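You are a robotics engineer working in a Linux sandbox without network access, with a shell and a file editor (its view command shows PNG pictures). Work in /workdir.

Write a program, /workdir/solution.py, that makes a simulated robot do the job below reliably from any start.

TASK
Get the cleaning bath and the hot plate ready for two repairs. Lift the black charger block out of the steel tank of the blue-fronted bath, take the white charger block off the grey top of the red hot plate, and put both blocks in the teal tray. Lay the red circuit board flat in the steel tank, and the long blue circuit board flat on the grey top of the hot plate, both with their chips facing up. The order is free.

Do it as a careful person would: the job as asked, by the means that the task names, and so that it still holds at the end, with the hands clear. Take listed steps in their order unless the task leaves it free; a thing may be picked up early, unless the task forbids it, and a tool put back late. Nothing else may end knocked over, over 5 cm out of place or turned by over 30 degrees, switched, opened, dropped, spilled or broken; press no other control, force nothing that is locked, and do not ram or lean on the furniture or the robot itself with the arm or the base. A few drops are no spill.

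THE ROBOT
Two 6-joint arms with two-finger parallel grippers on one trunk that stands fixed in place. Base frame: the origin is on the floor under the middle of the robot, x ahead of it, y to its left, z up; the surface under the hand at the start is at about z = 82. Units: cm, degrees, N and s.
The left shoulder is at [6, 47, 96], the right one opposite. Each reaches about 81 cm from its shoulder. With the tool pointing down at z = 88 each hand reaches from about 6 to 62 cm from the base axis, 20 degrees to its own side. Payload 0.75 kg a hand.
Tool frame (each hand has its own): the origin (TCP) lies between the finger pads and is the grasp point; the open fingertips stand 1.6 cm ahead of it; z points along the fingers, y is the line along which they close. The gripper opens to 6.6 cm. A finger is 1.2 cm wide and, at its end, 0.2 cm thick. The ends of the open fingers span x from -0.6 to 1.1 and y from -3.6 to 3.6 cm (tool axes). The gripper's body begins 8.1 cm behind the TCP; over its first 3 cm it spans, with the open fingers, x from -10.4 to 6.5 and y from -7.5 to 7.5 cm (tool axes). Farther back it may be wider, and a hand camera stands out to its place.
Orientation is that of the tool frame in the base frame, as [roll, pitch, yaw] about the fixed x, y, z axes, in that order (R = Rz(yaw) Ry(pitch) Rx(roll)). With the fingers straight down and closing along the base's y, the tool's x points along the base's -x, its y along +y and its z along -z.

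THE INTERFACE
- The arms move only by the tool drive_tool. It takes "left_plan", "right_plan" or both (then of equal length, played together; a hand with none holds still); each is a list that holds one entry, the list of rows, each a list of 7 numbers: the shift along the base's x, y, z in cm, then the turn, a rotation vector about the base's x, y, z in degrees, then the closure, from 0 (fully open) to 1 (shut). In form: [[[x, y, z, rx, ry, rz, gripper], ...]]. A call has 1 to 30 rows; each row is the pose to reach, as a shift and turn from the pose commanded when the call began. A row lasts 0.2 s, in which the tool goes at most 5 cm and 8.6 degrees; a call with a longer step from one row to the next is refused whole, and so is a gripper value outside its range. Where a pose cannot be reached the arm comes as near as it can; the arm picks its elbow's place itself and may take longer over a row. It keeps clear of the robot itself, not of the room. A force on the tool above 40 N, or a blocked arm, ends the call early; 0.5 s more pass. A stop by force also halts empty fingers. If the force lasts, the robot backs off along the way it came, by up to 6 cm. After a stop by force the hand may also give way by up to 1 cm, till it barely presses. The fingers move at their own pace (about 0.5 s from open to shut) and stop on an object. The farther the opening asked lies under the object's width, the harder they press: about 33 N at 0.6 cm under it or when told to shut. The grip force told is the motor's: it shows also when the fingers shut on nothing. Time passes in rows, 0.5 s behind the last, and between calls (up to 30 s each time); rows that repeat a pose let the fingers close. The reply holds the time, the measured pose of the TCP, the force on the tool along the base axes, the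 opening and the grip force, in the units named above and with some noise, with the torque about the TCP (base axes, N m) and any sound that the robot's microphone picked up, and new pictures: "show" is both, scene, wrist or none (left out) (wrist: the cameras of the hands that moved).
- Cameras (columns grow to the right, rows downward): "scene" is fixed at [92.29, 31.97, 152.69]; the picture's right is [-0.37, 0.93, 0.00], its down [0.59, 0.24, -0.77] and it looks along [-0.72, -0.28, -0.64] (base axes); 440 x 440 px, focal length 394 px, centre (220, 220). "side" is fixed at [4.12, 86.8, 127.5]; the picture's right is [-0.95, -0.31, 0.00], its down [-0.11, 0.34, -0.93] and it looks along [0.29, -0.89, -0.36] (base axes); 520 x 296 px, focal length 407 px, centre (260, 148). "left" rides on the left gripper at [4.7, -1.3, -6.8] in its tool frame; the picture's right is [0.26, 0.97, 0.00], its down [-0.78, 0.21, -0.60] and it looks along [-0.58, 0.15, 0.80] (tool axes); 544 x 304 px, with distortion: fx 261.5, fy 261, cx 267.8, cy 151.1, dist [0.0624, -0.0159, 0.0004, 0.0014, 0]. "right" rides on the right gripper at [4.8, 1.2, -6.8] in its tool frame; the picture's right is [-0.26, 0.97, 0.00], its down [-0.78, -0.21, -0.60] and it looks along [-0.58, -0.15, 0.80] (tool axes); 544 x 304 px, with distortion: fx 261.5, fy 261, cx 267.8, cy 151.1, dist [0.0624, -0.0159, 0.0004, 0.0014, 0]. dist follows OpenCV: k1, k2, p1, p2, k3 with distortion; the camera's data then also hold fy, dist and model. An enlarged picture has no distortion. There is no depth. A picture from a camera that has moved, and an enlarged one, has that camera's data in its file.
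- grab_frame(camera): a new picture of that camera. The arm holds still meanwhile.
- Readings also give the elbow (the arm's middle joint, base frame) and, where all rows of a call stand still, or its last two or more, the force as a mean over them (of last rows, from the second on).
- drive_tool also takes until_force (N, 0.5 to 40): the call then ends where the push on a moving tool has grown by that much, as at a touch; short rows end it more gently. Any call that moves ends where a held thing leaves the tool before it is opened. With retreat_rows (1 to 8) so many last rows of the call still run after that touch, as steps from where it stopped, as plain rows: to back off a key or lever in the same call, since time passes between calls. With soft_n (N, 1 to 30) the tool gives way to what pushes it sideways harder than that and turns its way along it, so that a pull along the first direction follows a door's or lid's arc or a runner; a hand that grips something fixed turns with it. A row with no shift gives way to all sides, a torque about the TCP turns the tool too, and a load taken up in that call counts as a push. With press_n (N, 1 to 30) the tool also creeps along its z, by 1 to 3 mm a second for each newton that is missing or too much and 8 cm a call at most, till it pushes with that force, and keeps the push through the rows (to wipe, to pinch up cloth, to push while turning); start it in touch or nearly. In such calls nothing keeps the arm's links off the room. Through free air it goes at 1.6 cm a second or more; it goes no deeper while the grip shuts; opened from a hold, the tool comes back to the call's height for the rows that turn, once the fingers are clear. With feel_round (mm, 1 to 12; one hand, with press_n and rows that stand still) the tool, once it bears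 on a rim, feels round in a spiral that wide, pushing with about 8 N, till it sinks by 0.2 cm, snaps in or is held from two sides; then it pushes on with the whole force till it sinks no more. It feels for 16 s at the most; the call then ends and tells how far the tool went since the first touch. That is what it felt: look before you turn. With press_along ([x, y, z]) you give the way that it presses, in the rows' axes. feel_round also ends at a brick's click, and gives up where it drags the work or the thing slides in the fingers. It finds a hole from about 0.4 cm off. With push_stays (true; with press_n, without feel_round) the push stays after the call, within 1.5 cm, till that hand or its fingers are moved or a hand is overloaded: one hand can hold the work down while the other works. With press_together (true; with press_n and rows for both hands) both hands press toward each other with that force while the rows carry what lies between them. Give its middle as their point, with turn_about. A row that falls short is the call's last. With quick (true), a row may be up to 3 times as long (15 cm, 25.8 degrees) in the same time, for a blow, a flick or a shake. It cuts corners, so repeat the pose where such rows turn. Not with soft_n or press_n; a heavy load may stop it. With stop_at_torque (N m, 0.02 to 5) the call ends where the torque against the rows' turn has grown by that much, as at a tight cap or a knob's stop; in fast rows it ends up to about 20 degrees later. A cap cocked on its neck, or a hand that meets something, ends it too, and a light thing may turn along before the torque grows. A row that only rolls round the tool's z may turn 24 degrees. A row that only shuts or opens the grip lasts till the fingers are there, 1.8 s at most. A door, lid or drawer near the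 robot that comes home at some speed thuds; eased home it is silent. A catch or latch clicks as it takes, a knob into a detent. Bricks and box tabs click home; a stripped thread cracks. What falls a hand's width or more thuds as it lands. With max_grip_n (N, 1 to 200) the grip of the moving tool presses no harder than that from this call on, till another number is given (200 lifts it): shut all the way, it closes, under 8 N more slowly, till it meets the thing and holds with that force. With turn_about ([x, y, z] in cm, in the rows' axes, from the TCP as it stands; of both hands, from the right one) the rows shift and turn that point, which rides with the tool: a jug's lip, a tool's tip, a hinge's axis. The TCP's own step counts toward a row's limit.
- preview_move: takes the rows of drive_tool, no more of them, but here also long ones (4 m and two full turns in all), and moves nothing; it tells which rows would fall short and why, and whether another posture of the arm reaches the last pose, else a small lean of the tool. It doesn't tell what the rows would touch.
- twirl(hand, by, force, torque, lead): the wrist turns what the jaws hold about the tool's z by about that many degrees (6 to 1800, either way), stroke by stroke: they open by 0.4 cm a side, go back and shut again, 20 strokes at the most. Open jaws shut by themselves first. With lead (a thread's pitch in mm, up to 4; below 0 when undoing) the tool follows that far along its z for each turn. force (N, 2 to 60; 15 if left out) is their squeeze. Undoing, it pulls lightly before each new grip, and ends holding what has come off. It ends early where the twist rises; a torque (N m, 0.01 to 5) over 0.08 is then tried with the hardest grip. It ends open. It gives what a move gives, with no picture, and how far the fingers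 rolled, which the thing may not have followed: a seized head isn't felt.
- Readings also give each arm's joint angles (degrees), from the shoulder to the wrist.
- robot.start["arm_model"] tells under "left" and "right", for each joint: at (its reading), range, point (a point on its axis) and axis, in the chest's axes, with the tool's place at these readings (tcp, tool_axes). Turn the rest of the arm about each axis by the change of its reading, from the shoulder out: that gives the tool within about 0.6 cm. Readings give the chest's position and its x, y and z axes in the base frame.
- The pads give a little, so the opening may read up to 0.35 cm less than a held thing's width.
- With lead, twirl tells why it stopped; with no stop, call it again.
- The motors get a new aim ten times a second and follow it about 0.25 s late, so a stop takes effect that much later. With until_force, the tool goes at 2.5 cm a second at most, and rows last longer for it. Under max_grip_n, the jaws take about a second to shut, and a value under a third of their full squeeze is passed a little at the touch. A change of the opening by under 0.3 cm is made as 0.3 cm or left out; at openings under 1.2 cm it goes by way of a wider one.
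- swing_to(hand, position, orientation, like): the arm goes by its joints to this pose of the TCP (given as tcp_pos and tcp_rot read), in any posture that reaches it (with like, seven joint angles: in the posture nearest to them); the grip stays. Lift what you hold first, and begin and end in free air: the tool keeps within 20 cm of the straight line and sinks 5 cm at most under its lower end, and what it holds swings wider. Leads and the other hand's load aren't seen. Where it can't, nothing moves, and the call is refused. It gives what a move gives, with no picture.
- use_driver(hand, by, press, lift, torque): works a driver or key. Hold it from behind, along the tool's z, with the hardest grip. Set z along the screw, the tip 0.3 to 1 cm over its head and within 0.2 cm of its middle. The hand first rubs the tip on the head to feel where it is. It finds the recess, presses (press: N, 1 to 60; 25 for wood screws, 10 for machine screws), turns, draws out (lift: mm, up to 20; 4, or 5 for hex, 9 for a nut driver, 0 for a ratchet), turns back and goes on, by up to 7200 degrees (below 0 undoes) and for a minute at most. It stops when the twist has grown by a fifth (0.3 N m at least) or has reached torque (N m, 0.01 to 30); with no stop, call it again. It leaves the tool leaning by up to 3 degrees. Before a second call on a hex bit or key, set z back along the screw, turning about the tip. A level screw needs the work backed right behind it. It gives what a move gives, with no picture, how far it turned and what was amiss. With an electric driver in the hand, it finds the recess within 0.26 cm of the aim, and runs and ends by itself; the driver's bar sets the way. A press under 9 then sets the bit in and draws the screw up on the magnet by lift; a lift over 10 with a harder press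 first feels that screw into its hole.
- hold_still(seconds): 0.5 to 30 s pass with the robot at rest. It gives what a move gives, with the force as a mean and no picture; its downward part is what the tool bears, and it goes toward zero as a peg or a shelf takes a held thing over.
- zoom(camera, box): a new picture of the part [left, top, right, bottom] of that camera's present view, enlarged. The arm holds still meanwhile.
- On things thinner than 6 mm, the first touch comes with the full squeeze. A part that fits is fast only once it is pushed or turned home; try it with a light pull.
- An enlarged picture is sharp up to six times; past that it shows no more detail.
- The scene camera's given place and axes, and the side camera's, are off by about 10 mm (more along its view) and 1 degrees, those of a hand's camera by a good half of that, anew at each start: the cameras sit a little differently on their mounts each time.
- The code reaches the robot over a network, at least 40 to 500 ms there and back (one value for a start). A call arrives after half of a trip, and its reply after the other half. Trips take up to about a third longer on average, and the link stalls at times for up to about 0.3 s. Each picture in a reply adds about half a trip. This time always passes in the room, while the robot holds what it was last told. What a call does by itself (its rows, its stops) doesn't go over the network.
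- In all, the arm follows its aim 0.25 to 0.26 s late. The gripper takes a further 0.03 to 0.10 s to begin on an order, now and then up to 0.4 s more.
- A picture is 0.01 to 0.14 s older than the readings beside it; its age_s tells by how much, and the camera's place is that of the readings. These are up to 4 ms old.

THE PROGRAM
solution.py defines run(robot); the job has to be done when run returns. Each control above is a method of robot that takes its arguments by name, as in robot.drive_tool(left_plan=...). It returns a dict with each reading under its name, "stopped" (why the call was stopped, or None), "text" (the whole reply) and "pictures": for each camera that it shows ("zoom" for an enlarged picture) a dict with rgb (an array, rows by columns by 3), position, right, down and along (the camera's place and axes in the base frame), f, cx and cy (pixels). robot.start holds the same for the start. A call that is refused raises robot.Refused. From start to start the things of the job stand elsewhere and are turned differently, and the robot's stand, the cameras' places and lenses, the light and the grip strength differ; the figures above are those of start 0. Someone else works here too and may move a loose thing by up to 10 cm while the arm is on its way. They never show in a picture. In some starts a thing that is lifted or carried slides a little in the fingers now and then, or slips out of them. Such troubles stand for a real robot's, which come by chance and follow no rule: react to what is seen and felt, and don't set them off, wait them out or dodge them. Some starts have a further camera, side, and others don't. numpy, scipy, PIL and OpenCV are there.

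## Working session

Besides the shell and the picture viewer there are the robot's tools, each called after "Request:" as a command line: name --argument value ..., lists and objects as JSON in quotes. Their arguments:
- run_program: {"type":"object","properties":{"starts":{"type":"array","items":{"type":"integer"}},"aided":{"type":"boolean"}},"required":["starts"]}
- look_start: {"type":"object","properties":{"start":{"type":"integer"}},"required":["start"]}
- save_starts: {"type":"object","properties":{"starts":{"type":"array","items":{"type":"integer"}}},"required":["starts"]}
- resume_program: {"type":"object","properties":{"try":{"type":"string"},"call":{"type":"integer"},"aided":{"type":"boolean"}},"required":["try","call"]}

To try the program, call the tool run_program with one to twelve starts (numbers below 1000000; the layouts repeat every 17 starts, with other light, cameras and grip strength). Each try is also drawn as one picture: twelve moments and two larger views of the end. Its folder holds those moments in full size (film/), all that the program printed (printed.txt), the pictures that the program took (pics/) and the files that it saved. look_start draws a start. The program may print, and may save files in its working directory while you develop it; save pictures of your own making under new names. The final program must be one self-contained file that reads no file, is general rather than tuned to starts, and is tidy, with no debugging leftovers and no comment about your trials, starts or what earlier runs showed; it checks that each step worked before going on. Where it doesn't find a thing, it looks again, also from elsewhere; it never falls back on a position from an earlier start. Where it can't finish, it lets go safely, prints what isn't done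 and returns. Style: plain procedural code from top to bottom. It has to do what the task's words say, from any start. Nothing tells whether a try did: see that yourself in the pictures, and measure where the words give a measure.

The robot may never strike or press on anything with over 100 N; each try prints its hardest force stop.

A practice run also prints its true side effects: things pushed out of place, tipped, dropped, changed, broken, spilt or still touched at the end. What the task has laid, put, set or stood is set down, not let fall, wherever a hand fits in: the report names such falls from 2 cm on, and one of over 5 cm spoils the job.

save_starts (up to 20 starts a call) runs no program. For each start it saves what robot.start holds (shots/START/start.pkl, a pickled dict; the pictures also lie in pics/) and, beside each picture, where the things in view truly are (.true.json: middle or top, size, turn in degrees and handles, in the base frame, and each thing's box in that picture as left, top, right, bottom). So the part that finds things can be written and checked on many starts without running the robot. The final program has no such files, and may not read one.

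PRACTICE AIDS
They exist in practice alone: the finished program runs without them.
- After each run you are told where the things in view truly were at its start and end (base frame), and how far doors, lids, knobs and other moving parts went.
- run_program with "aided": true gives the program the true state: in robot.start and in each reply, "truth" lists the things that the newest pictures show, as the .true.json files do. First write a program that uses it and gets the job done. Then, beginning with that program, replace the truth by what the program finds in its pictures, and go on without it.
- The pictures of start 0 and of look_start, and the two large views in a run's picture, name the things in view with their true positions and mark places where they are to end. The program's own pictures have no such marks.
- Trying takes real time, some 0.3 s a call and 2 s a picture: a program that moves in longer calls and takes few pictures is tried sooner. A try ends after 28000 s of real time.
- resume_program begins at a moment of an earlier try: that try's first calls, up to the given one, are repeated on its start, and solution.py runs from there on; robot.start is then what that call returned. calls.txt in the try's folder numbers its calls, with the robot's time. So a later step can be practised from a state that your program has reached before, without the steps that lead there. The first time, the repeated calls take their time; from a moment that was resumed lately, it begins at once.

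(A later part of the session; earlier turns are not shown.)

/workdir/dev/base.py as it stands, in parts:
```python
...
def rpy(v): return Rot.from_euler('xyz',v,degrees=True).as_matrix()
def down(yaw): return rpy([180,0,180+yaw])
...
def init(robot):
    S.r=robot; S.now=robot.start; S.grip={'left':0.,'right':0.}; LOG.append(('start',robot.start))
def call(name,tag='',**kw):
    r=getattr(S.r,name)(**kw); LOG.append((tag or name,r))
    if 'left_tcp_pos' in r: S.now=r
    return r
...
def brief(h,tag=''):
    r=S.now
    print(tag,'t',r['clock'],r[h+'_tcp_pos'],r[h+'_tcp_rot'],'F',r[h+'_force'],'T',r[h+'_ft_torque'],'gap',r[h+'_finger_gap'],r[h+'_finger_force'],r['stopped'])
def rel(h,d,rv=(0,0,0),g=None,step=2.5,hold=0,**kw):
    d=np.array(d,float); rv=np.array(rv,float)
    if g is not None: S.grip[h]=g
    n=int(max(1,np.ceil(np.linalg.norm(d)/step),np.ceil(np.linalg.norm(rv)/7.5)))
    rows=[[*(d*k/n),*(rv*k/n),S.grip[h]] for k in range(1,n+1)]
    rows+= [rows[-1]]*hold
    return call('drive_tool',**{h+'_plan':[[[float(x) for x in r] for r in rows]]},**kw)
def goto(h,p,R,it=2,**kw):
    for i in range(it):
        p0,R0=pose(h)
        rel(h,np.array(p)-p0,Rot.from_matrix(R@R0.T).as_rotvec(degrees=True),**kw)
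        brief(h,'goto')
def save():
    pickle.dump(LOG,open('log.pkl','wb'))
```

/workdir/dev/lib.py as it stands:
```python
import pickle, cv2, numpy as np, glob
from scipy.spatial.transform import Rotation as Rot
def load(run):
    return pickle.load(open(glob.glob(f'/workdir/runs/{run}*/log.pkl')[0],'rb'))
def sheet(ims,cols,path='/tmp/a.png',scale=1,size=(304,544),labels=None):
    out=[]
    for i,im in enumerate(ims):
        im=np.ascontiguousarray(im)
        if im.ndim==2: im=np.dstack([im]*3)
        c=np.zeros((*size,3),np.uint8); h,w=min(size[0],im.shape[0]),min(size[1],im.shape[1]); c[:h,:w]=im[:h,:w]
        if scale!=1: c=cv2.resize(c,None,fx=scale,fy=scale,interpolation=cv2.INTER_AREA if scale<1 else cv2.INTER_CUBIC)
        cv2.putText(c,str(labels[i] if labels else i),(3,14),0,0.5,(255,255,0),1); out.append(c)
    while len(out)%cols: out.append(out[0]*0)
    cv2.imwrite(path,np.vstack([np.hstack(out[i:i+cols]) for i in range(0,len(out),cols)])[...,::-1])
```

View /tmp/a.png

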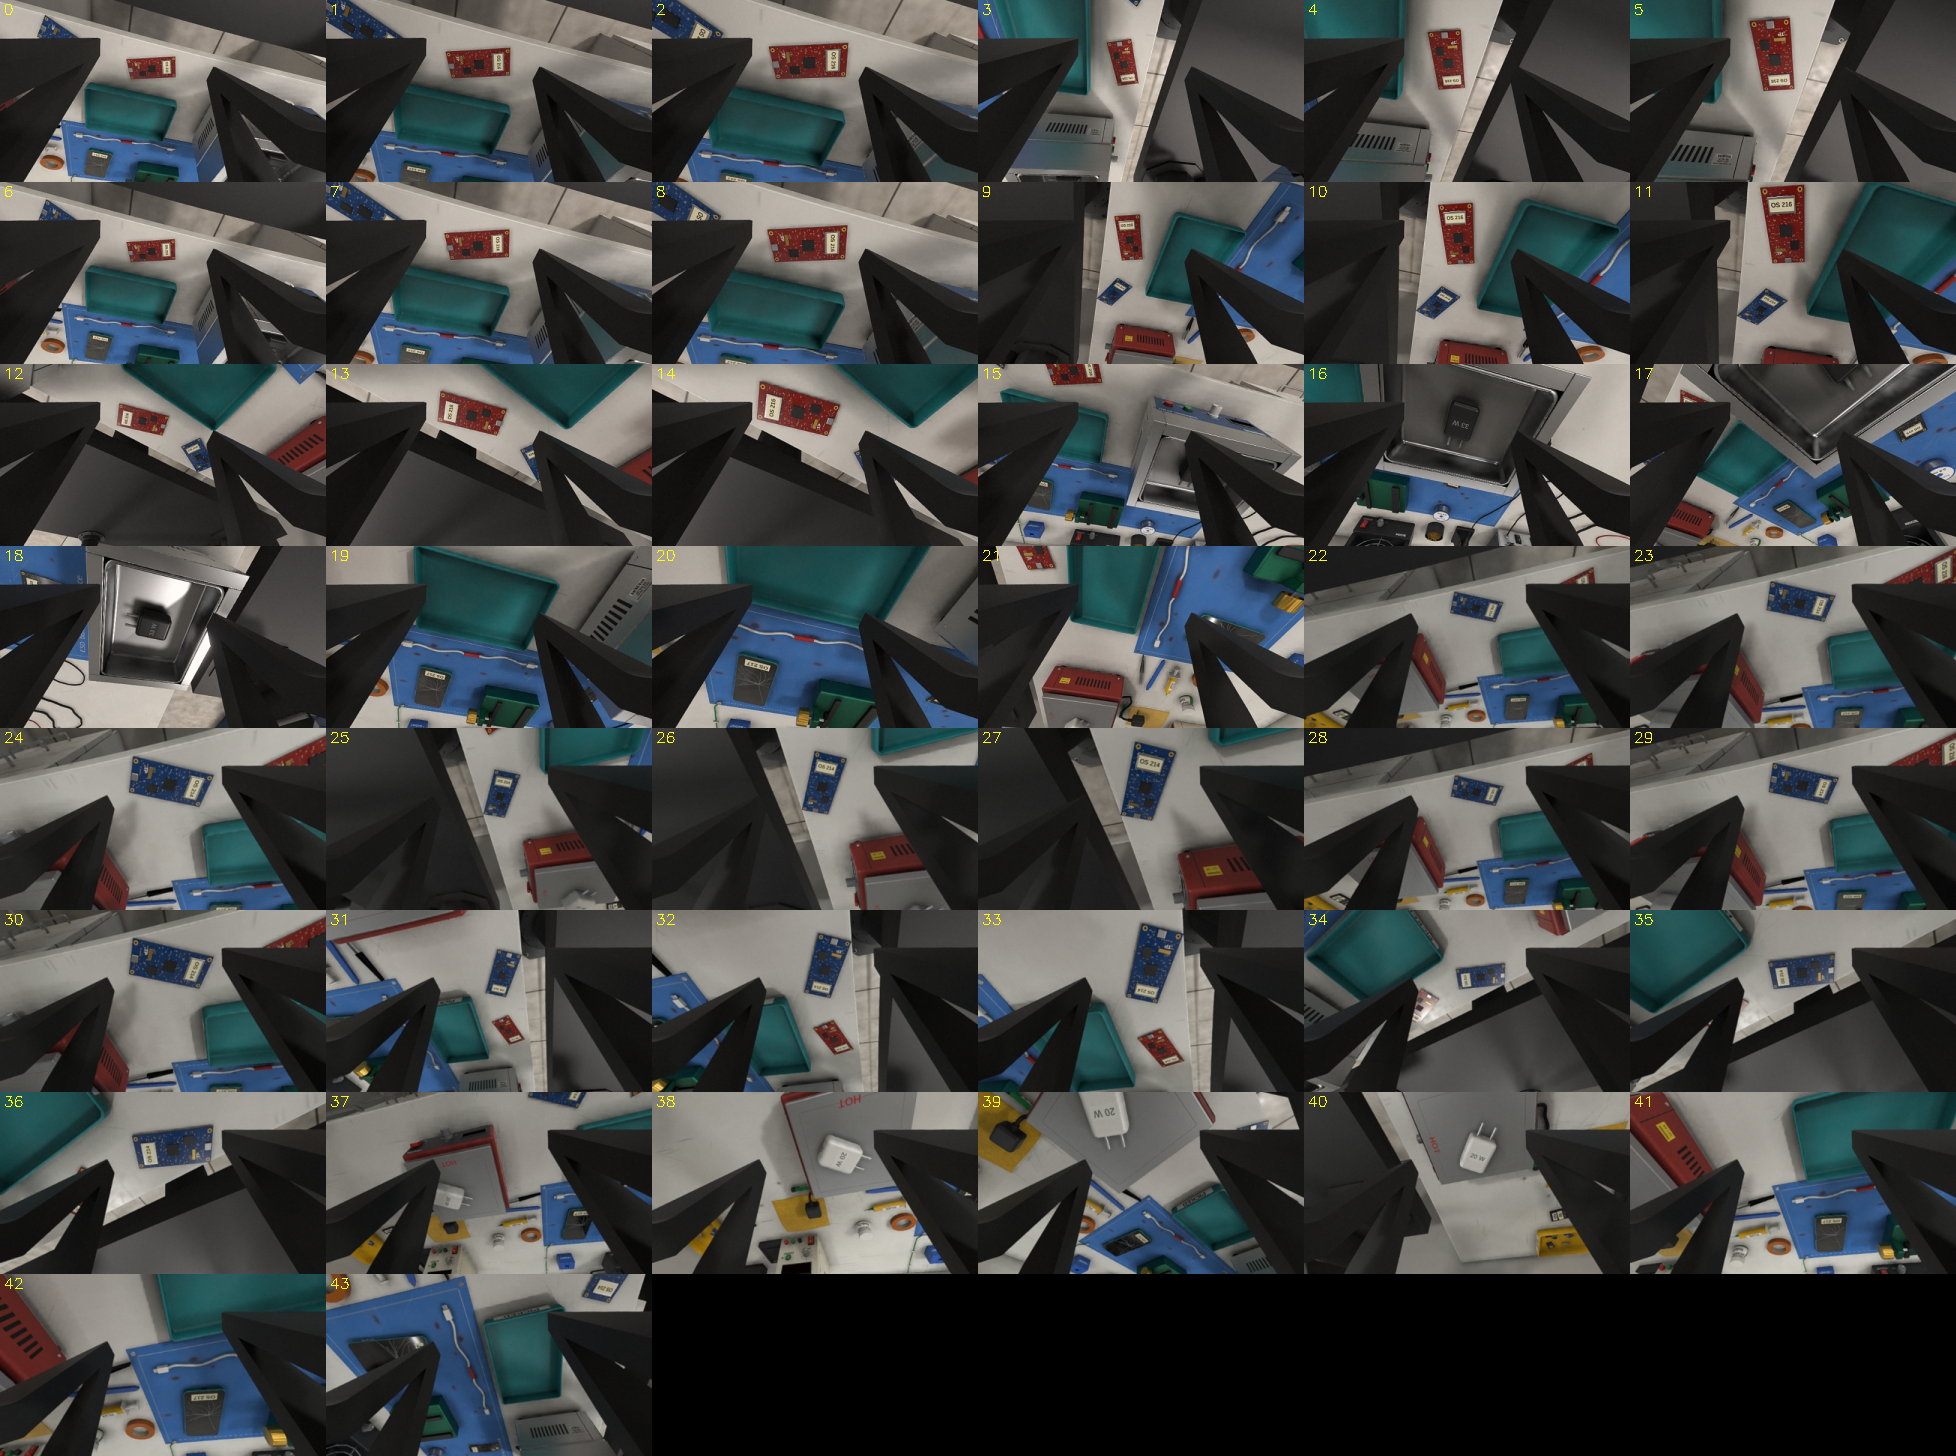

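View /tmp/b.png

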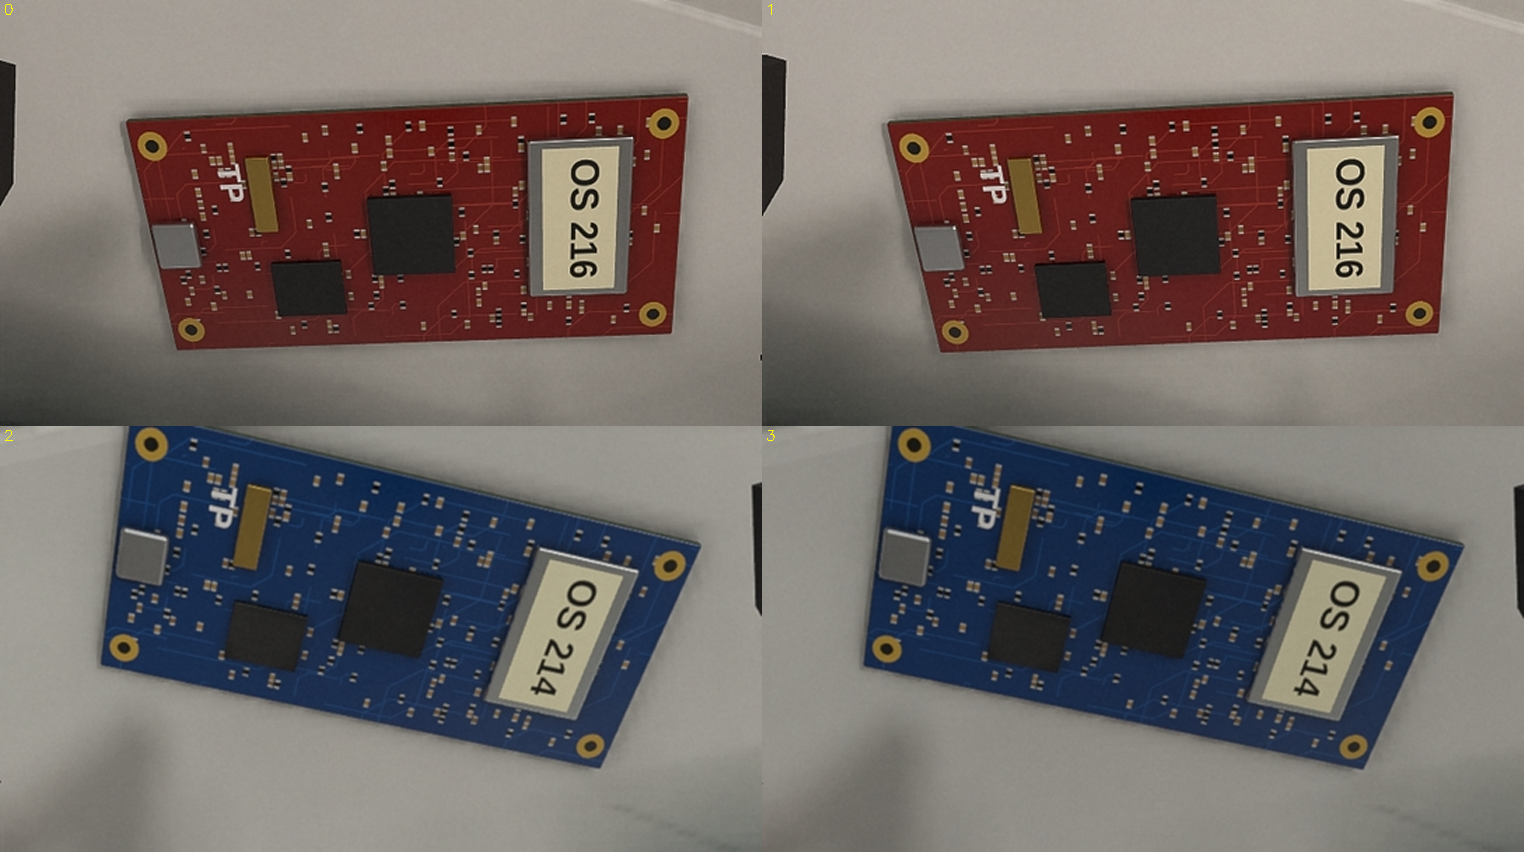

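```bash
cd /workdir; cat > /tmp/r.py <<'E'
import sys; sys.path.insert(0,'dev')
from lib import *
L=load('003')
Z=[r['pictures']['zoom'] for t,r in L if t=='zb']
p=Z[0]; im=p['rgb']
print({k:v for k,v in p.items() if k!='rgb'})
# top-face corners, by hand (1.4x picture)
c=np.array([[127,123],[688,97.5],[671.5,333],[177,350.5]])/1.4-0.15
S=100
dst=np.array([[0.3,0.3],[9.9,0.3],[9.9,4.9],[0.3,4.9]])*S
H=cv2.getPerspectiveTransform(c.astype('f4'),dst.astype('f4'))
w=cv2.warpPerspective(im,H,(1020,520),flags=cv2.INTER_CUBIC)
f=w.astype(float); gold=((f[...,1]>85)&(f[...,0]>f[...,2]*1.7)).astype('u1')
n,lab,st,ce=cv2.connectedComponentsWithStats(gold)
for i in range(1,n):
    if st[i,4]>600: print(st[i],(st[i,:2]+st[i,2:4]/2-0.5)/S-[5.1,2.6])
big=cv2.resize(im[55:105,440:510],None,fx=10,fy=10,interpolation=cv2.INTER_CUBIC)
out=np.zeros((520,1720,3),'u1'); out[:,:1020]=w; out[:500,1020:]=big
cv2.imwrite('/tmp/a.png',out[...,::-1])
E
python3 /tmp/r.py
```

```text
{'position': array([ 19.22,   6.31, 100.57]), 'right': array([-0.2586,  0.9659, -0.0042]), 'down': array([0.7762, 0.2105, 0.5944]), 'along': array([ 0.5751,  0.1505, -0.8041]), 'f': 796.2, 'cx': 313.4, 'cy': 308.1, 'age_s': 0.117}
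[  40   47   51   53 1599] [-4.45 -1.87]
[ 922   47   55   53 1673] [ 4.39 -1.87]
[ 224  131   40  113 1125] [-2.665 -0.73 ]
[  42  418   49   52 1485] [-4.44   1.835]
[ 926  421   51   52 1575] [4.41  1.865]
```

View /tmp/a.png

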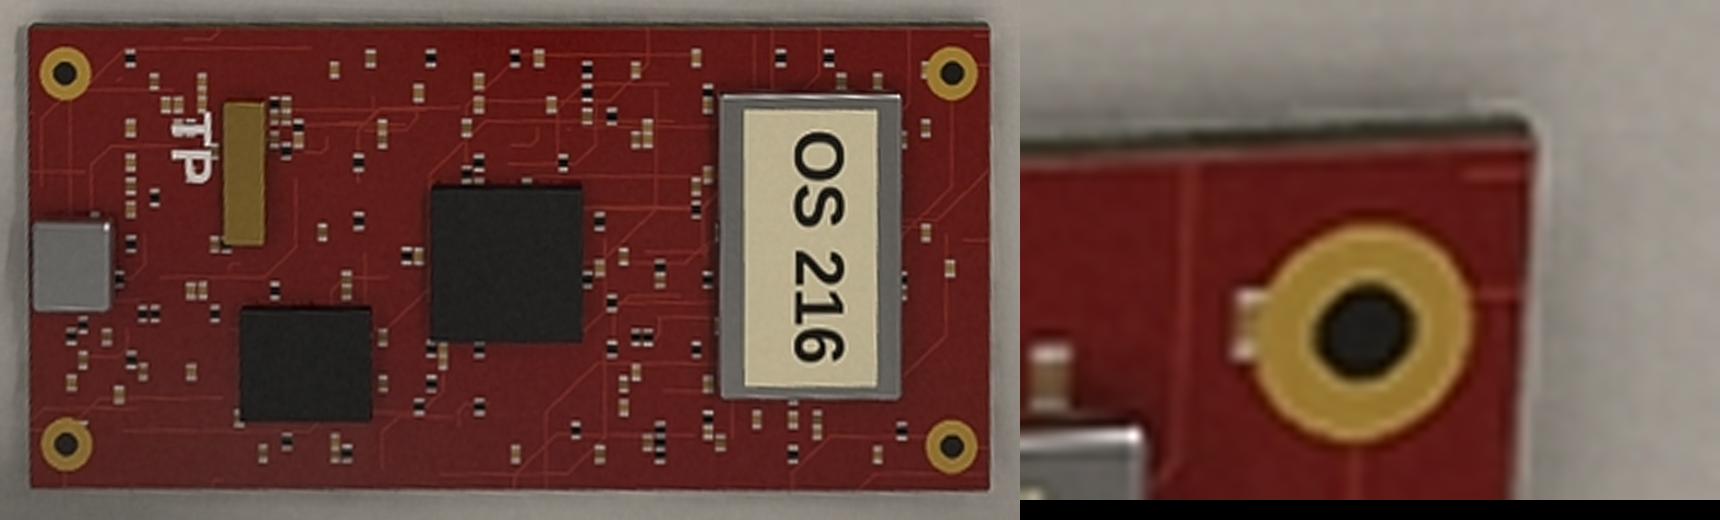

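```bash
cd /workdir; cat >> dev/lib.py <<'E'
def cam(p):
    K=np.array([[p['f'],0,p['cx']],[0,p.get('fy',p['f']),p['cy']],[0,0,1.]])
    return K,np.array(p.get('dist',np.zeros(5)),float),np.array(p['position'],float),np.array([p['right'],p['down'],p['along']],float).T
def project(c,X):
    K,D,t,R=c; X=np.asarray(X,float); q=(X.reshape(-1,3)-t)@R
    x=q[:,0]/q[:,2]; y=q[:,1]/q[:,2]; r2=x*x+y*y; k=1+D[0]*r2+D[1]*r2*r2
    xd=x*k+2*D[2]*x*y+D[3]*(r2+2*x*x); yd=y*k+D[2]*(r2+2*y*y)+2*D[3]*x*y
    return np.stack([K[0,0]*xd+K[0,2]-0.5,K[1,1]*yd+K[1,2]-0.5],-1).reshape(*X.shape[:-1],2)
def rays(c,uv):
    K,D,t,R=c; n=cv2.undistortPoints(np.asarray(uv,float).reshape(-1,1,2)+0.5,K,D).reshape(-1,2)
    return np.c_[n,np.ones(len(n))]@R.T
def onplane(c,uv,z):
    d=rays(c,uv); return c[2]+d*((z-c[2][2])/d[:,2])[:,None]
def ortho(im,c,ctr,yaw,w,h,s):
    a=(np.arange(int(w*s))-(int(w*s)-1)/2)/s; b=(np.arange(int(h*s))-(int(h*s)-1)/2)/s
    A,B=np.meshgrid(a,b); cs,sn=np.cos(np.radians(yaw)),np.sin(np.radians(yaw))
    X=np.stack([ctr[0]+A*cs-B*sn,ctr[1]+A*sn+B*cs,A*0+ctr[2]],-1)
    uv=project(c,X).astype('f4')
    return cv2.remap(im,uv[...,0],uv[...,1],cv2.INTER_CUBIC),X
HOLES=np.array([[-4.43,-1.86,0],[4.43,-1.86,0],[4.43,1.86,0],[-4.43,1.86,0]])
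def rings(im,c,ctr,yaw,search):
    s=30; out=[]; sc=[]
    r=np.hypot(*np.meshgrid(np.arange(-11,12),np.arange(-11,12)))/s
    tpl=cv2.GaussianBlur(((r<0.26)&(r>0.12)).astype('f4'),(0,0),1.5)
    Rz=Rot.from_euler('z',yaw,degrees=True).as_matrix()
    for hpos in HOLES@Rz.T+ctr:
        w,X=ortho(im,c,hpos,yaw,2*search+0.8,2*search+0.8,s); w=w.astype('f4')
        g=np.minimum(w[...,0],w[...,1])-0.6*w[...,2]
        m=cv2.matchTemplate(g,tpl,cv2.TM_CCOEFF); n=cv2.matchTemplate(g,tpl,cv2.TM_CCOEFF_NORMED)
        i,j=np.unravel_index((m[1:-1,1:-1]*n[1:-1,1:-1].clip(0)).argmax(),(m.shape[0]-2,m.shape[1]-2)); i+=1;j+=1
        di=0.5*(m[i-1,j]-m[i+1,j])/(m[i-1,j]-2*m[i,j]+m[i+1,j]-1e-9); dj=0.5*(m[i,j-1]-m[i,j+1])/(m[i,j-1]-2*m[i,j]+m[i,j+1]-1e-9)
        P=X[i+11,j+11]+np.clip(dj,-1,1)*(X[0,1]-X[0,0])+np.clip(di,-1,1)*(X[1,0]-X[0,0])
        out.append(project(c,P)); sc.append(n[i,j])
    return np.array(out),np.array(sc)
def pnp(c,X,uv):
    from scipy.optimize import least_squares
    K,D,t,R=c
    mk=lambda v:(K,D,t+v[:3],Rot.from_rotvec(v[3:]).as_matrix()@R)
    r=least_squares(lambda v:(project(mk(v),X)-uv).ravel(),np.zeros(6))
    return mk(r.x),np.sqrt((r.fun**2).mean())
def board_cam(p,ctr,yaw,col):
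    c=cam(p); im=p['rgb']; ctr=np.array([ctr[0],ctr[1],82.16]); yaw+=90
    w,X=ortho(im,c,ctr,yaw,18,13,10); w=w.astype(float)
    m=((w[...,0]>1.4*w[...,1]+3) if col=='red' else (w[...,2]>1.25*w[...,1]+3)&(w[...,2]>w[...,0]*1.4)).astype('f4')
    k=cv2.matchTemplate(m,np.pad(np.ones((46,96),'f4'),4),cv2.TM_CCOEFF); i,j=np.unravel_index(k.argmax(),k.shape)
    c2=X[i+27,j+52]
    uv,sc=rings(im,c,c2,yaw,0.8)
    W=HOLES@Rot.from_euler('z',yaw,degrees=True).as_matrix().T+ctr
    c1,e=pnp(c,W,uv)
    uv,sc=rings(im,c1,ctr,yaw,0.2); c1,e=pnp(c1,W,uv)
    return c,c1,e,sc.min()
E
cat > /tmp/r.py <<'E'
import sys; sys.path.insert(0,'dev')
from lib import *
np.set_printoptions(precision=2,suppress=True,linewidth=200)
L=load('003'); last=None; k=0
for t,r in L[1:]:
    if 'left_tcp_pos' in r: last=r
    if not r.get('pictures'): continue
    p=list(r['pictures'].values())[0]; k+=1
    h='left' if k<=24 else 'right'
    if (k-1)%24>=17: continue
    ctr,yaw,col=(([28,7.5],18,'red') if h=='left' else ([27.2,-8.3],-26,'blue'))
    c,c1,e,s=board_cam(p,ctr,yaw,col)
    dR=c1[3]@c[3].T; Rt=Rot.from_euler('xyz',last[h+'_tcp_rot'],degrees=True).as_matrix(); tcp=np.array(last[h+'_tcp_pos'])
    print(h[0],t[:4].ljust(4),'e %.2f s %.2f'%(e,s),'dcam',c1[2]-c[2],'dtcp',c1[2]+dR@(tcp-c[2])-tcp,'rot',Rot.from_matrix(dR).as_rotvec(degrees=True),'q',np.array(last[h+'_joint angles'])[[0,1,3,4,5,6]].round(0))
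E
python3 /tmp/r.py
```

```text
l view e 0.03 s 0.87 dcam [-0.18 -0.19  0.41] dtcp [-0.31 -0.42  0.28] rot [-1.42  1.22 -0.69] q [73. 11. 80. -0. 89. 73.]
l view e 0.03 s 0.94 dcam [-0.23  0.08  0.25] dtcp [-0.28 -0.21  0.17] rot [-2.06  0.5  -0.56] q [68. 14. 87.  0. 79. 67.]
l zb_f e 0.05 s 0.94 dcam [-0.14 -0.07  0.23] dtcp [-0.17 -0.3   0.17] rot [-1.72  0.35 -0.34] q [65. 18. 90.  0. 72. 66.]
l zb   e 0.18 s 0.91 dcam [-0.14 -0.01  0.17] dtcp [-0.17 -0.25  0.12] rot [-1.8   0.32 -0.36] q [65. 18. 90.  0. 72. 66.]
l view e 0.04 s 0.74 dcam [-0.72  0.12  0.65] dtcp [-0.65 -0.16  0.45] rot [-2.51  0.56 -1.52] q [ 66.  50.  14.  -1. 117. 153.]
l view e 0.01 s 0.83 dcam [-0.96  0.18  0.53] dtcp [-0.89 -0.13  0.32] rot [-2.69 -0.01 -0.87] q [ 64.  31.  60.   0.  88. 154.]
l view e 0.03 s 0.92 dcam [-0.82  0.2   0.47] dtcp [-0.79 -0.12  0.26] rot [-2.73  0.15 -0.6 ] q [ 63.  27.  74.   0.  79. 153.]
l view e 0.03 s 0.87 dcam [-0.45 -0.24  0.33] dtcp [-0.52 -0.46  0.25] rot [-1.41  0.68 -0.61] q [73. 10. 80.  0. 90. 72.]
l view e 0.02 s 0.95 dcam [-0.22 -0.04  0.28] dtcp [-0.28 -0.3   0.2 ] rot [-1.82  0.59 -0.51] q [68. 14. 88.  0. 79. 68.]
l zb_f e 0.05 s 0.94 dcam [-0.15 -0.    0.17] dtcp [-0.18 -0.25  0.11] rot [-1.85  0.38 -0.4 ] q [66. 18. 90.  0. 72. 65.]
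l zb   e 0.18 s 0.92 dcam [-0.14 -0.02  0.15] dtcp [-0.18 -0.26  0.09] rot [-1.78  0.37 -0.36] q [66. 18. 90.  0. 72. 65.]
l view e 0.05 s 0.81 dcam [-0.16 -0.91  0.47] dtcp [-0.2  -1.06  0.57] rot [-1.11 -0.24 -0.79] q [ 53.   2.  92.   0.  87. -38.]
l view e 0.05 s 0.90 dcam [ 0.21 -0.69  0.24] dtcp [ 0.09 -0.86  0.34] rot [-1.39  0.71 -0.48] q [ 57.  10.  94.  -0.  77. -33.]
l view e 0.03 s 0.94 dcam [ 0.24 -0.75  0.15] dtcp [ 0.12 -0.91  0.25] rot [-1.31  0.74 -0.38] q [ 58.  15.  94.   0.  71. -32.]
l view e 0.02 s 0.91 dcam [-0.03 -0.47  0.04] dtcp [-0.13 -0.7   0.21] rot [-2.55  0.43 -0.86] q [  48.   25.   58.    1.   97. -112.]
l view e 0.02 s 0.95 dcam [-0.13 -0.79  0.01] dtcp [-0.24 -0.97  0.15] rot [-1.91  0.6  -0.66] q [  54.   22.   75.   -0.   83. -106.]
l view e 0.04 s 0.95 dcam [-0.2  -0.71 -0.02] dtcp [-0.3  -0.92  0.13] rot [-2.02  0.67 -0.43] q [  56.   22.   82.   -0.   75. -104.]
r view e 0.07 s 0.75 dcam [-0.47  0.35 -0.43] dtcp [-0.2   0.31 -0.22] rot [-1.45 -2.    1.46] q [74.  9. 82. -0. 89. 74.]
r view e 0.04 s 0.81 dcam [ 0.15  0.03 -0.29] dtcp [ 0.32  0.02 -0.16] rot [-1.31 -1.15  1.62] q [69. 12. 90.  0. 78. 68.]
r zb_f e 0.03 s 0.88 dcam [ 0.24 -0.08 -0.31] dtcp [ 0.41 -0.08 -0.19] rot [-1.3  -1.1   1.72] q [66. 16. 92.  0. 72. 66.]
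r zb   e 0.16 s 0.94 dcam [ 0.31 -0.13 -0.34] dtcp [ 0.47 -0.11 -0.23] rot [-1.16 -0.96  1.73] q [66. 16. 92.  0. 72. 66.]
r view e 0.05 s 0.63 dcam [-0.69 -0.07  0.29] dtcp [-0.37  0.01  0.18] rot [ 0.98 -1.65  1.56] q [ 67.  45.  27.  -0. 110. 157.]
r view e 0.05 s 0.68 dcam [-0.56 -0.24  0.06] dtcp [-0.24 -0.18 -0.03] rot [ 0.72 -1.54  1.69] q [ 64.  27.  66.   0.  86. 154.]
r view e 0.06 s 0.79 dcam [-0.5  -0.32 -0.07] dtcp [-0.17 -0.28 -0.14] rot [ 0.58 -1.51  1.84] q [ 64.  26.  77.  -0.  77. 153.]
r view e 0.02 s 0.71 dcam [-0.26  0.55 -0.24] dtcp [-0.05  0.47 -0.07] rot [-1.67 -1.56  1.28] q [74.  8. 83.  1. 88. 73.]
r view e 0.04 s 0.79 dcam [ 0.11  0.07 -0.27] dtcp [ 0.29  0.05 -0.13] rot [-1.37 -1.22  1.62] q [69. 12. 90. -0. 78. 69.]
r zb_f e 0.04 s 0.87 dcam [ 0.3  -0.04 -0.28] dtcp [ 0.45 -0.05 -0.17] rot [-1.38 -1.    1.69] q [66. 16. 92.  0. 72. 66.]
r zb   e 0.16 s 0.94 dcam [ 0.33 -0.13 -0.34] dtcp [ 0.48 -0.11 -0.23] rot [-1.18 -0.97  1.73] q [66. 16. 92.  0. 72. 66.]
r view e 0.09 s 0.63 dcam [1.06 0.85 0.84] dtcp [0.96 0.62 0.67] rot [-2.35 -0.51  1.95] q [ 53.  -0.  94.   0.  87. -37.]
r view e 0.08 s 0.76 dcam [0.58 0.61 0.28] dtcp [0.59 0.46 0.18] rot [-1.68 -1.45  1.89] q [ 57.   7.  97.  -0.  76. -33.]
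r view e 0.05 s 0.82 dcam [0.55 0.55 0.05] dtcp [ 0.57  0.4  -0.05] rot [-1.66 -1.48  1.91] q [ 58.  13.  97.   0.  71. -32.]
r view e 0.96 s 0.44 dcam [-1.42 -6.3  -0.52] dtcp [-0.77 -4.88 -0.09] rot [10.77 -3.82 -3.66] q [  49.   22.   62.    0.   95. -112.]
r view e 0.06 s 0.84 dcam [-0.04  0.35 -0.1 ] dtcp [ 0.1   0.25 -0.22] rot [ 0.11 -1.78  1.64] q [  54.   20.   79.   -0.   82. -106.]
r view e 0.05 s 0.89 dcam [-0.02  0.49 -0.06] dtcp [ 0.1   0.36 -0.18] rot [-0.09 -1.69  1.8 ] q [  56.   20.   86.    0.   74. -104.]
```

```bash
cd /workdir; cat > dev/e3.py <<'E'
def run(robot):
    init(robot)
    try:
        for h,o,s in (('left','right',1),('right','left',-1)):
            rel(h,[0,0,5]); rel(o,[0,0,5])
            goto(o,[25,-40*s,112],down(0),it=1)
            goto(h,[36,-12 if s<0 else -10,92],down(0),it=2)
            for g in (0,0.25,0.5,0.75,1.0):
                rel(h,[0,0,0],g=g); brief(h)
                call('grab_frame','f',camera=h)
                call('zoom','z',camera=h,box=[140,35,410,186])
            rel(h,[0,0,14],g=0)
        # look at the left fingers with the right camera
        goto('left',[36,8,100],down(0),it=2)
        goto('right',[36,-13,100],rpy([180,0,180+90])@rpy([0,-35,0]),it=2)
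        call('grab_frame','o',camera='right')
        call('zoom','s',camera='scene',box=[100,120,400,420])
        goto('left',[36,8,100],down(-90),it=2)
        call('grab_frame','o',camera='right')
        goto('left',[36,10,100],down(90),it=2)
        call('grab_frame','o',camera='right')
    finally:
        save()
E
sed -i "s/rpy(\[0,-35,0\])/rpy([0,-45,0])/" dev/e3.py; cat dev/base.py dev/e3.py > solution.py
```

```text
(no output)
```

Request:
run_program --starts '[2]'

```text
start 2: the program ran to its end; ended at 54 s after 54 calls; force stops 0; side effects: none; picture: runs/004_start2/film.png
truly, at the start (base frame, cm): wall charger middle [36.6, 33.1, 92.5], turned -92.0 degrees; job tray middle [41.0, 5.0, 83.2], turned 0.0 degrees; wall charger middle [38.5, -31.1, 92.5], turned -33.0 degrees; logic board middle [28.0, 7.5, 82.2], turned 18.0 degrees; ultrasonic bath tank top [36.7, 33.1, 91.2], turned -90.0 degrees; logic board middle [27.2, -8.3, 82.2], turned -26.0 degrees; preheater plate top [39.0, -29.0, 91.2], turned -90.0 degrees; ultrasonic bath stop button middle [27.8, 25.4, 87.0], slid to -0.0 (shut 0.0, open 0.3); preheater middle [39.0, -29.0, 86.6], turned -90.0 degrees; preheater heat dial middle [29.0, -29.3, 85.6], turned to 0.0 degrees (shut 0.0, open 240.0); ultrasonic bath middle [36.7, 33.1, 89.3], turned -90.0 degrees; ultrasonic bath time dial middle [27.0, 34.0, 86.5], turned to 120.0 degrees (shut 0.0, open 240.0); mended lead left half middle [52.1, 12.3, 82.4]; preheater power switch middle [29.6, -35.5, 86.0], turned to -12.0 degrees (shut -12.0, open 12.0); tweezers middle [52.0, -18.0, 82.4], turned -80.0 degrees; mended lead left plug middle [52.0, 18.6, 82.6], turned -88.0 degrees
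truly, at the end (base frame, cm): wall charger middle [36.6, 33.1, 92.5], turned -92.0 degrees; job tray middle [41.0, 5.0, 83.2], turned 0.0 degrees; wall charger middle [38.5, -31.1, 92.5], turned -33.0 degrees; logic board middle [28.0, 7.5, 82.2], turned 18.0 degrees; ultrasonic bath tank top [36.7, 33.1, 91.2], turned -90.0 degrees; logic board middle [27.2, -8.3, 82.2], turned -26.0 degrees; preheater plate top [39.0, -29.0, 91.2], turned -90.0 degrees; preheater middle [39.0, -29.0, 86.6], turned -90.0 degrees; mended lead left half middle [52.1, 12.3, 82.4]; sleeved splice middle [52.5, 5.5, 82.6], turned -88.0 degrees; tweezers middle [52.0, -18.0, 82.4], turned -80.0 degrees; mended lead right plug middle [53.0, -7.6, 82.6], turned -88.0 degrees; mended lead left plug middle [52.0, 18.6, 82.6], turned -88.0 degrees; mended lead right half middle [52.9, -1.3, 82.4]; ultrasonic bath middle [36.7, 33.1, 89.3], turned -90.0 degrees; pry tool middle [56.0, -18.9, 82.3], turned -94.0 degrees
truly, parts that move: ultrasonic bath stop button slides from 0 (shut) to 3 (open) mm: -0 at the start, -0 to -0 on the way, -0 at the end; preheater heat dial turns from 0 (shut) to 240 (open) degrees: 0 at the start, 0 to 0 on the way, 0 at the end; ultrasonic bath time dial turns from 0 (shut) to 240 (open) degrees: 120 at the start, 120 to 120 on the way, 120 at the end; preheater power switch turns from -12 (shut) to 12 (open) degrees: -12 at the start, -12 to -12 on the way, -12 at the end
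ne
goto t 8.2 [34.94, -1.43, 97.69] [179.6, -0.1, -179.8] F [-2.2, 5.0, 0.9] T [-0.34, -0.18, -0.02] gap 6.59 0.1 None
 t 9.1 [34.94, -1.44, 97.7] [179.6, -0.1, -179.8] F [-2.3, 5.1, 1.4] T [-0.33, -0.11, 0.0] gap 6.59 0.0 None
 t 10.5 [34.93, -1.45, 97.71] [179.6, -0.1, -179.8] F [-1.3, 3.0, 2.9] T [-0.07, 0.02, -0.06] gap 5.0 0.2 None
 t 11.9 [34.92, -1.46, 97.69] [179.6, -0.1, -179.9] F [-0.5, 1.4, 2.4] T [0.13, 0.12, -0.02] gap 3.3 0.1 None
 t 13.4 [34.96, -1.5, 97.12] [179.2, -0.4, -179.9] F [1.3, -1.3, 0.8] T [0.3, 0.2, -0.01] gap 1.6 0.0 None
 t 14.8 [34.96, -1.49, 96.83] [179.0, -0.5, -179.9] F [-0.4, 0.9, -1.6] T [-0.16, -0.22, 0.06] gap 0.0 26.0 None
goto t 22.1 [25.21, 39.65, 113.04] [-179.2, 0.3, -180.0] F [8.0, -4.3, 4.8] T [-0.03, -0.35, 0.08] gap 6.59 0.0 None
goto t 26.0 [35.79, -12.52, 91.7] [-179.4, -0.3, -179.8] F [-8.3, -10.9, -1.6] T [-0.18, 0.25, 0.01] gap 6.59 0.1 None
goto t 26.8 [36.2, -11.89, 91.98] [180.0, 0.0, 179.7] F [-9.2, -12.1, -2.0] T [0.14, -0.21, 0.08] gap 6.59 0.0 None
 t 27.6 [36.21, -11.86, 92.0] [180.0, 0.0, 179.7] F [-9.4, -12.1, -2.4] T [0.21, -0.29, 0.06] gap 6.59 0.1 None
 t 29.0 [36.22, -11.85, 92.02] [179.9, 0.0, 179.7] F [-8.0, -11.0, -0.8] T [-0.06, -0.04, 0.04] gap 5.0 0.0 None
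 t 30.4 [36.22, -11.74, 92.0] [179.8, 0.3, 179.6] F [-0.3, -0.2, 2.9] T [-0.19, 0.29, -0.01] gap 3.3 0.0 None
 t 31.9 [36.13, -11.76, 91.98] [180.0, 0.1, 179.8] F [-1.6, -3.4, 2.3] T [-0.32, 0.14, 0.05] gap 1.6 0.0 None
 t 33.3 [36.12, -11.73, 91.98] [179.9, 0.0, 179.8] F [-4.6, -4.8, 1.8] T [-0.22, 0.02, 0.01] gap 0.0 25.9 None
goto t 39.2 [35.81, 8.52, 99.71] [-179.9, 0.1, 179.9] F [-12.1, 16.7, -7.8] T [-0.33, -0.11, -0.05] gap 6.59 0.1 None
goto t 40.0 [36.03, 7.86, 100.03] [179.9, 0.0, 179.9] F [-12.7, 18.1, -6.4] T [-0.27, -0.09, -0.06] gap 6.59 0.1 None
goto t 43.5 [35.88, -13.07, 101.31] [178.6, 46.0, -89.6] F [-0.2, 2.1, 4.0] T [-0.07, -0.24, -0.15] gap 6.59 0.0 None
goto t 44.3 [36.11, -13.14, 100.04] [179.4, 45.3, -90.5] F [1.7, -0.1, 5.5] T [-0.08, 0.2, 0.25] gap 6.59 0.0 None
goto t 47.7 [35.81, 7.83, 100.02] [-178.8, 0.0, 90.1] F [-7.4, 8.7, -2.6] T [-0.04, -0.06, 0.06] gap 6.59 0.0 None
goto t 48.5 [36.07, 7.88, 100.02] [-179.5, -0.1, 89.9] F [6.4, -7.2, 6.5] T [0.22, 0.32, 0.02] gap 6.59 0.0 None
goto t 53.1 [36.16, 9.42, 98.6] [179.6, 3.6, -45.9] F [11.8, -16.5, 1.9] T [-0.02, 0.04, 0.03] gap 6.59 0.0 None
goto t 54.0 [36.13, 9.45, 98.62] [179.6, 3.5, -46.0] F [15.6, -20.1, 4.4] T [0.32, 0.19, 0.03] gap 6.59 0.0 None
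```

```bash
cd /workdir; python3 -c "
import sys; sys.path.insert(0,'dev')
from lib import *
L=load('004')
P=[(t,list(r['pictures'].values())[0]) for t,r in L[1:] if r.get('pictures')]
g=lambda im:(255*(im/255.)**0.6).astype('u1')
sheet([g(p['rgb']) for t,p in P if t=='z']+[g(p['rgb']) for t,p in P if t=='o'][:2],3,scale=1.1)
"
```

```text
(no output)
```

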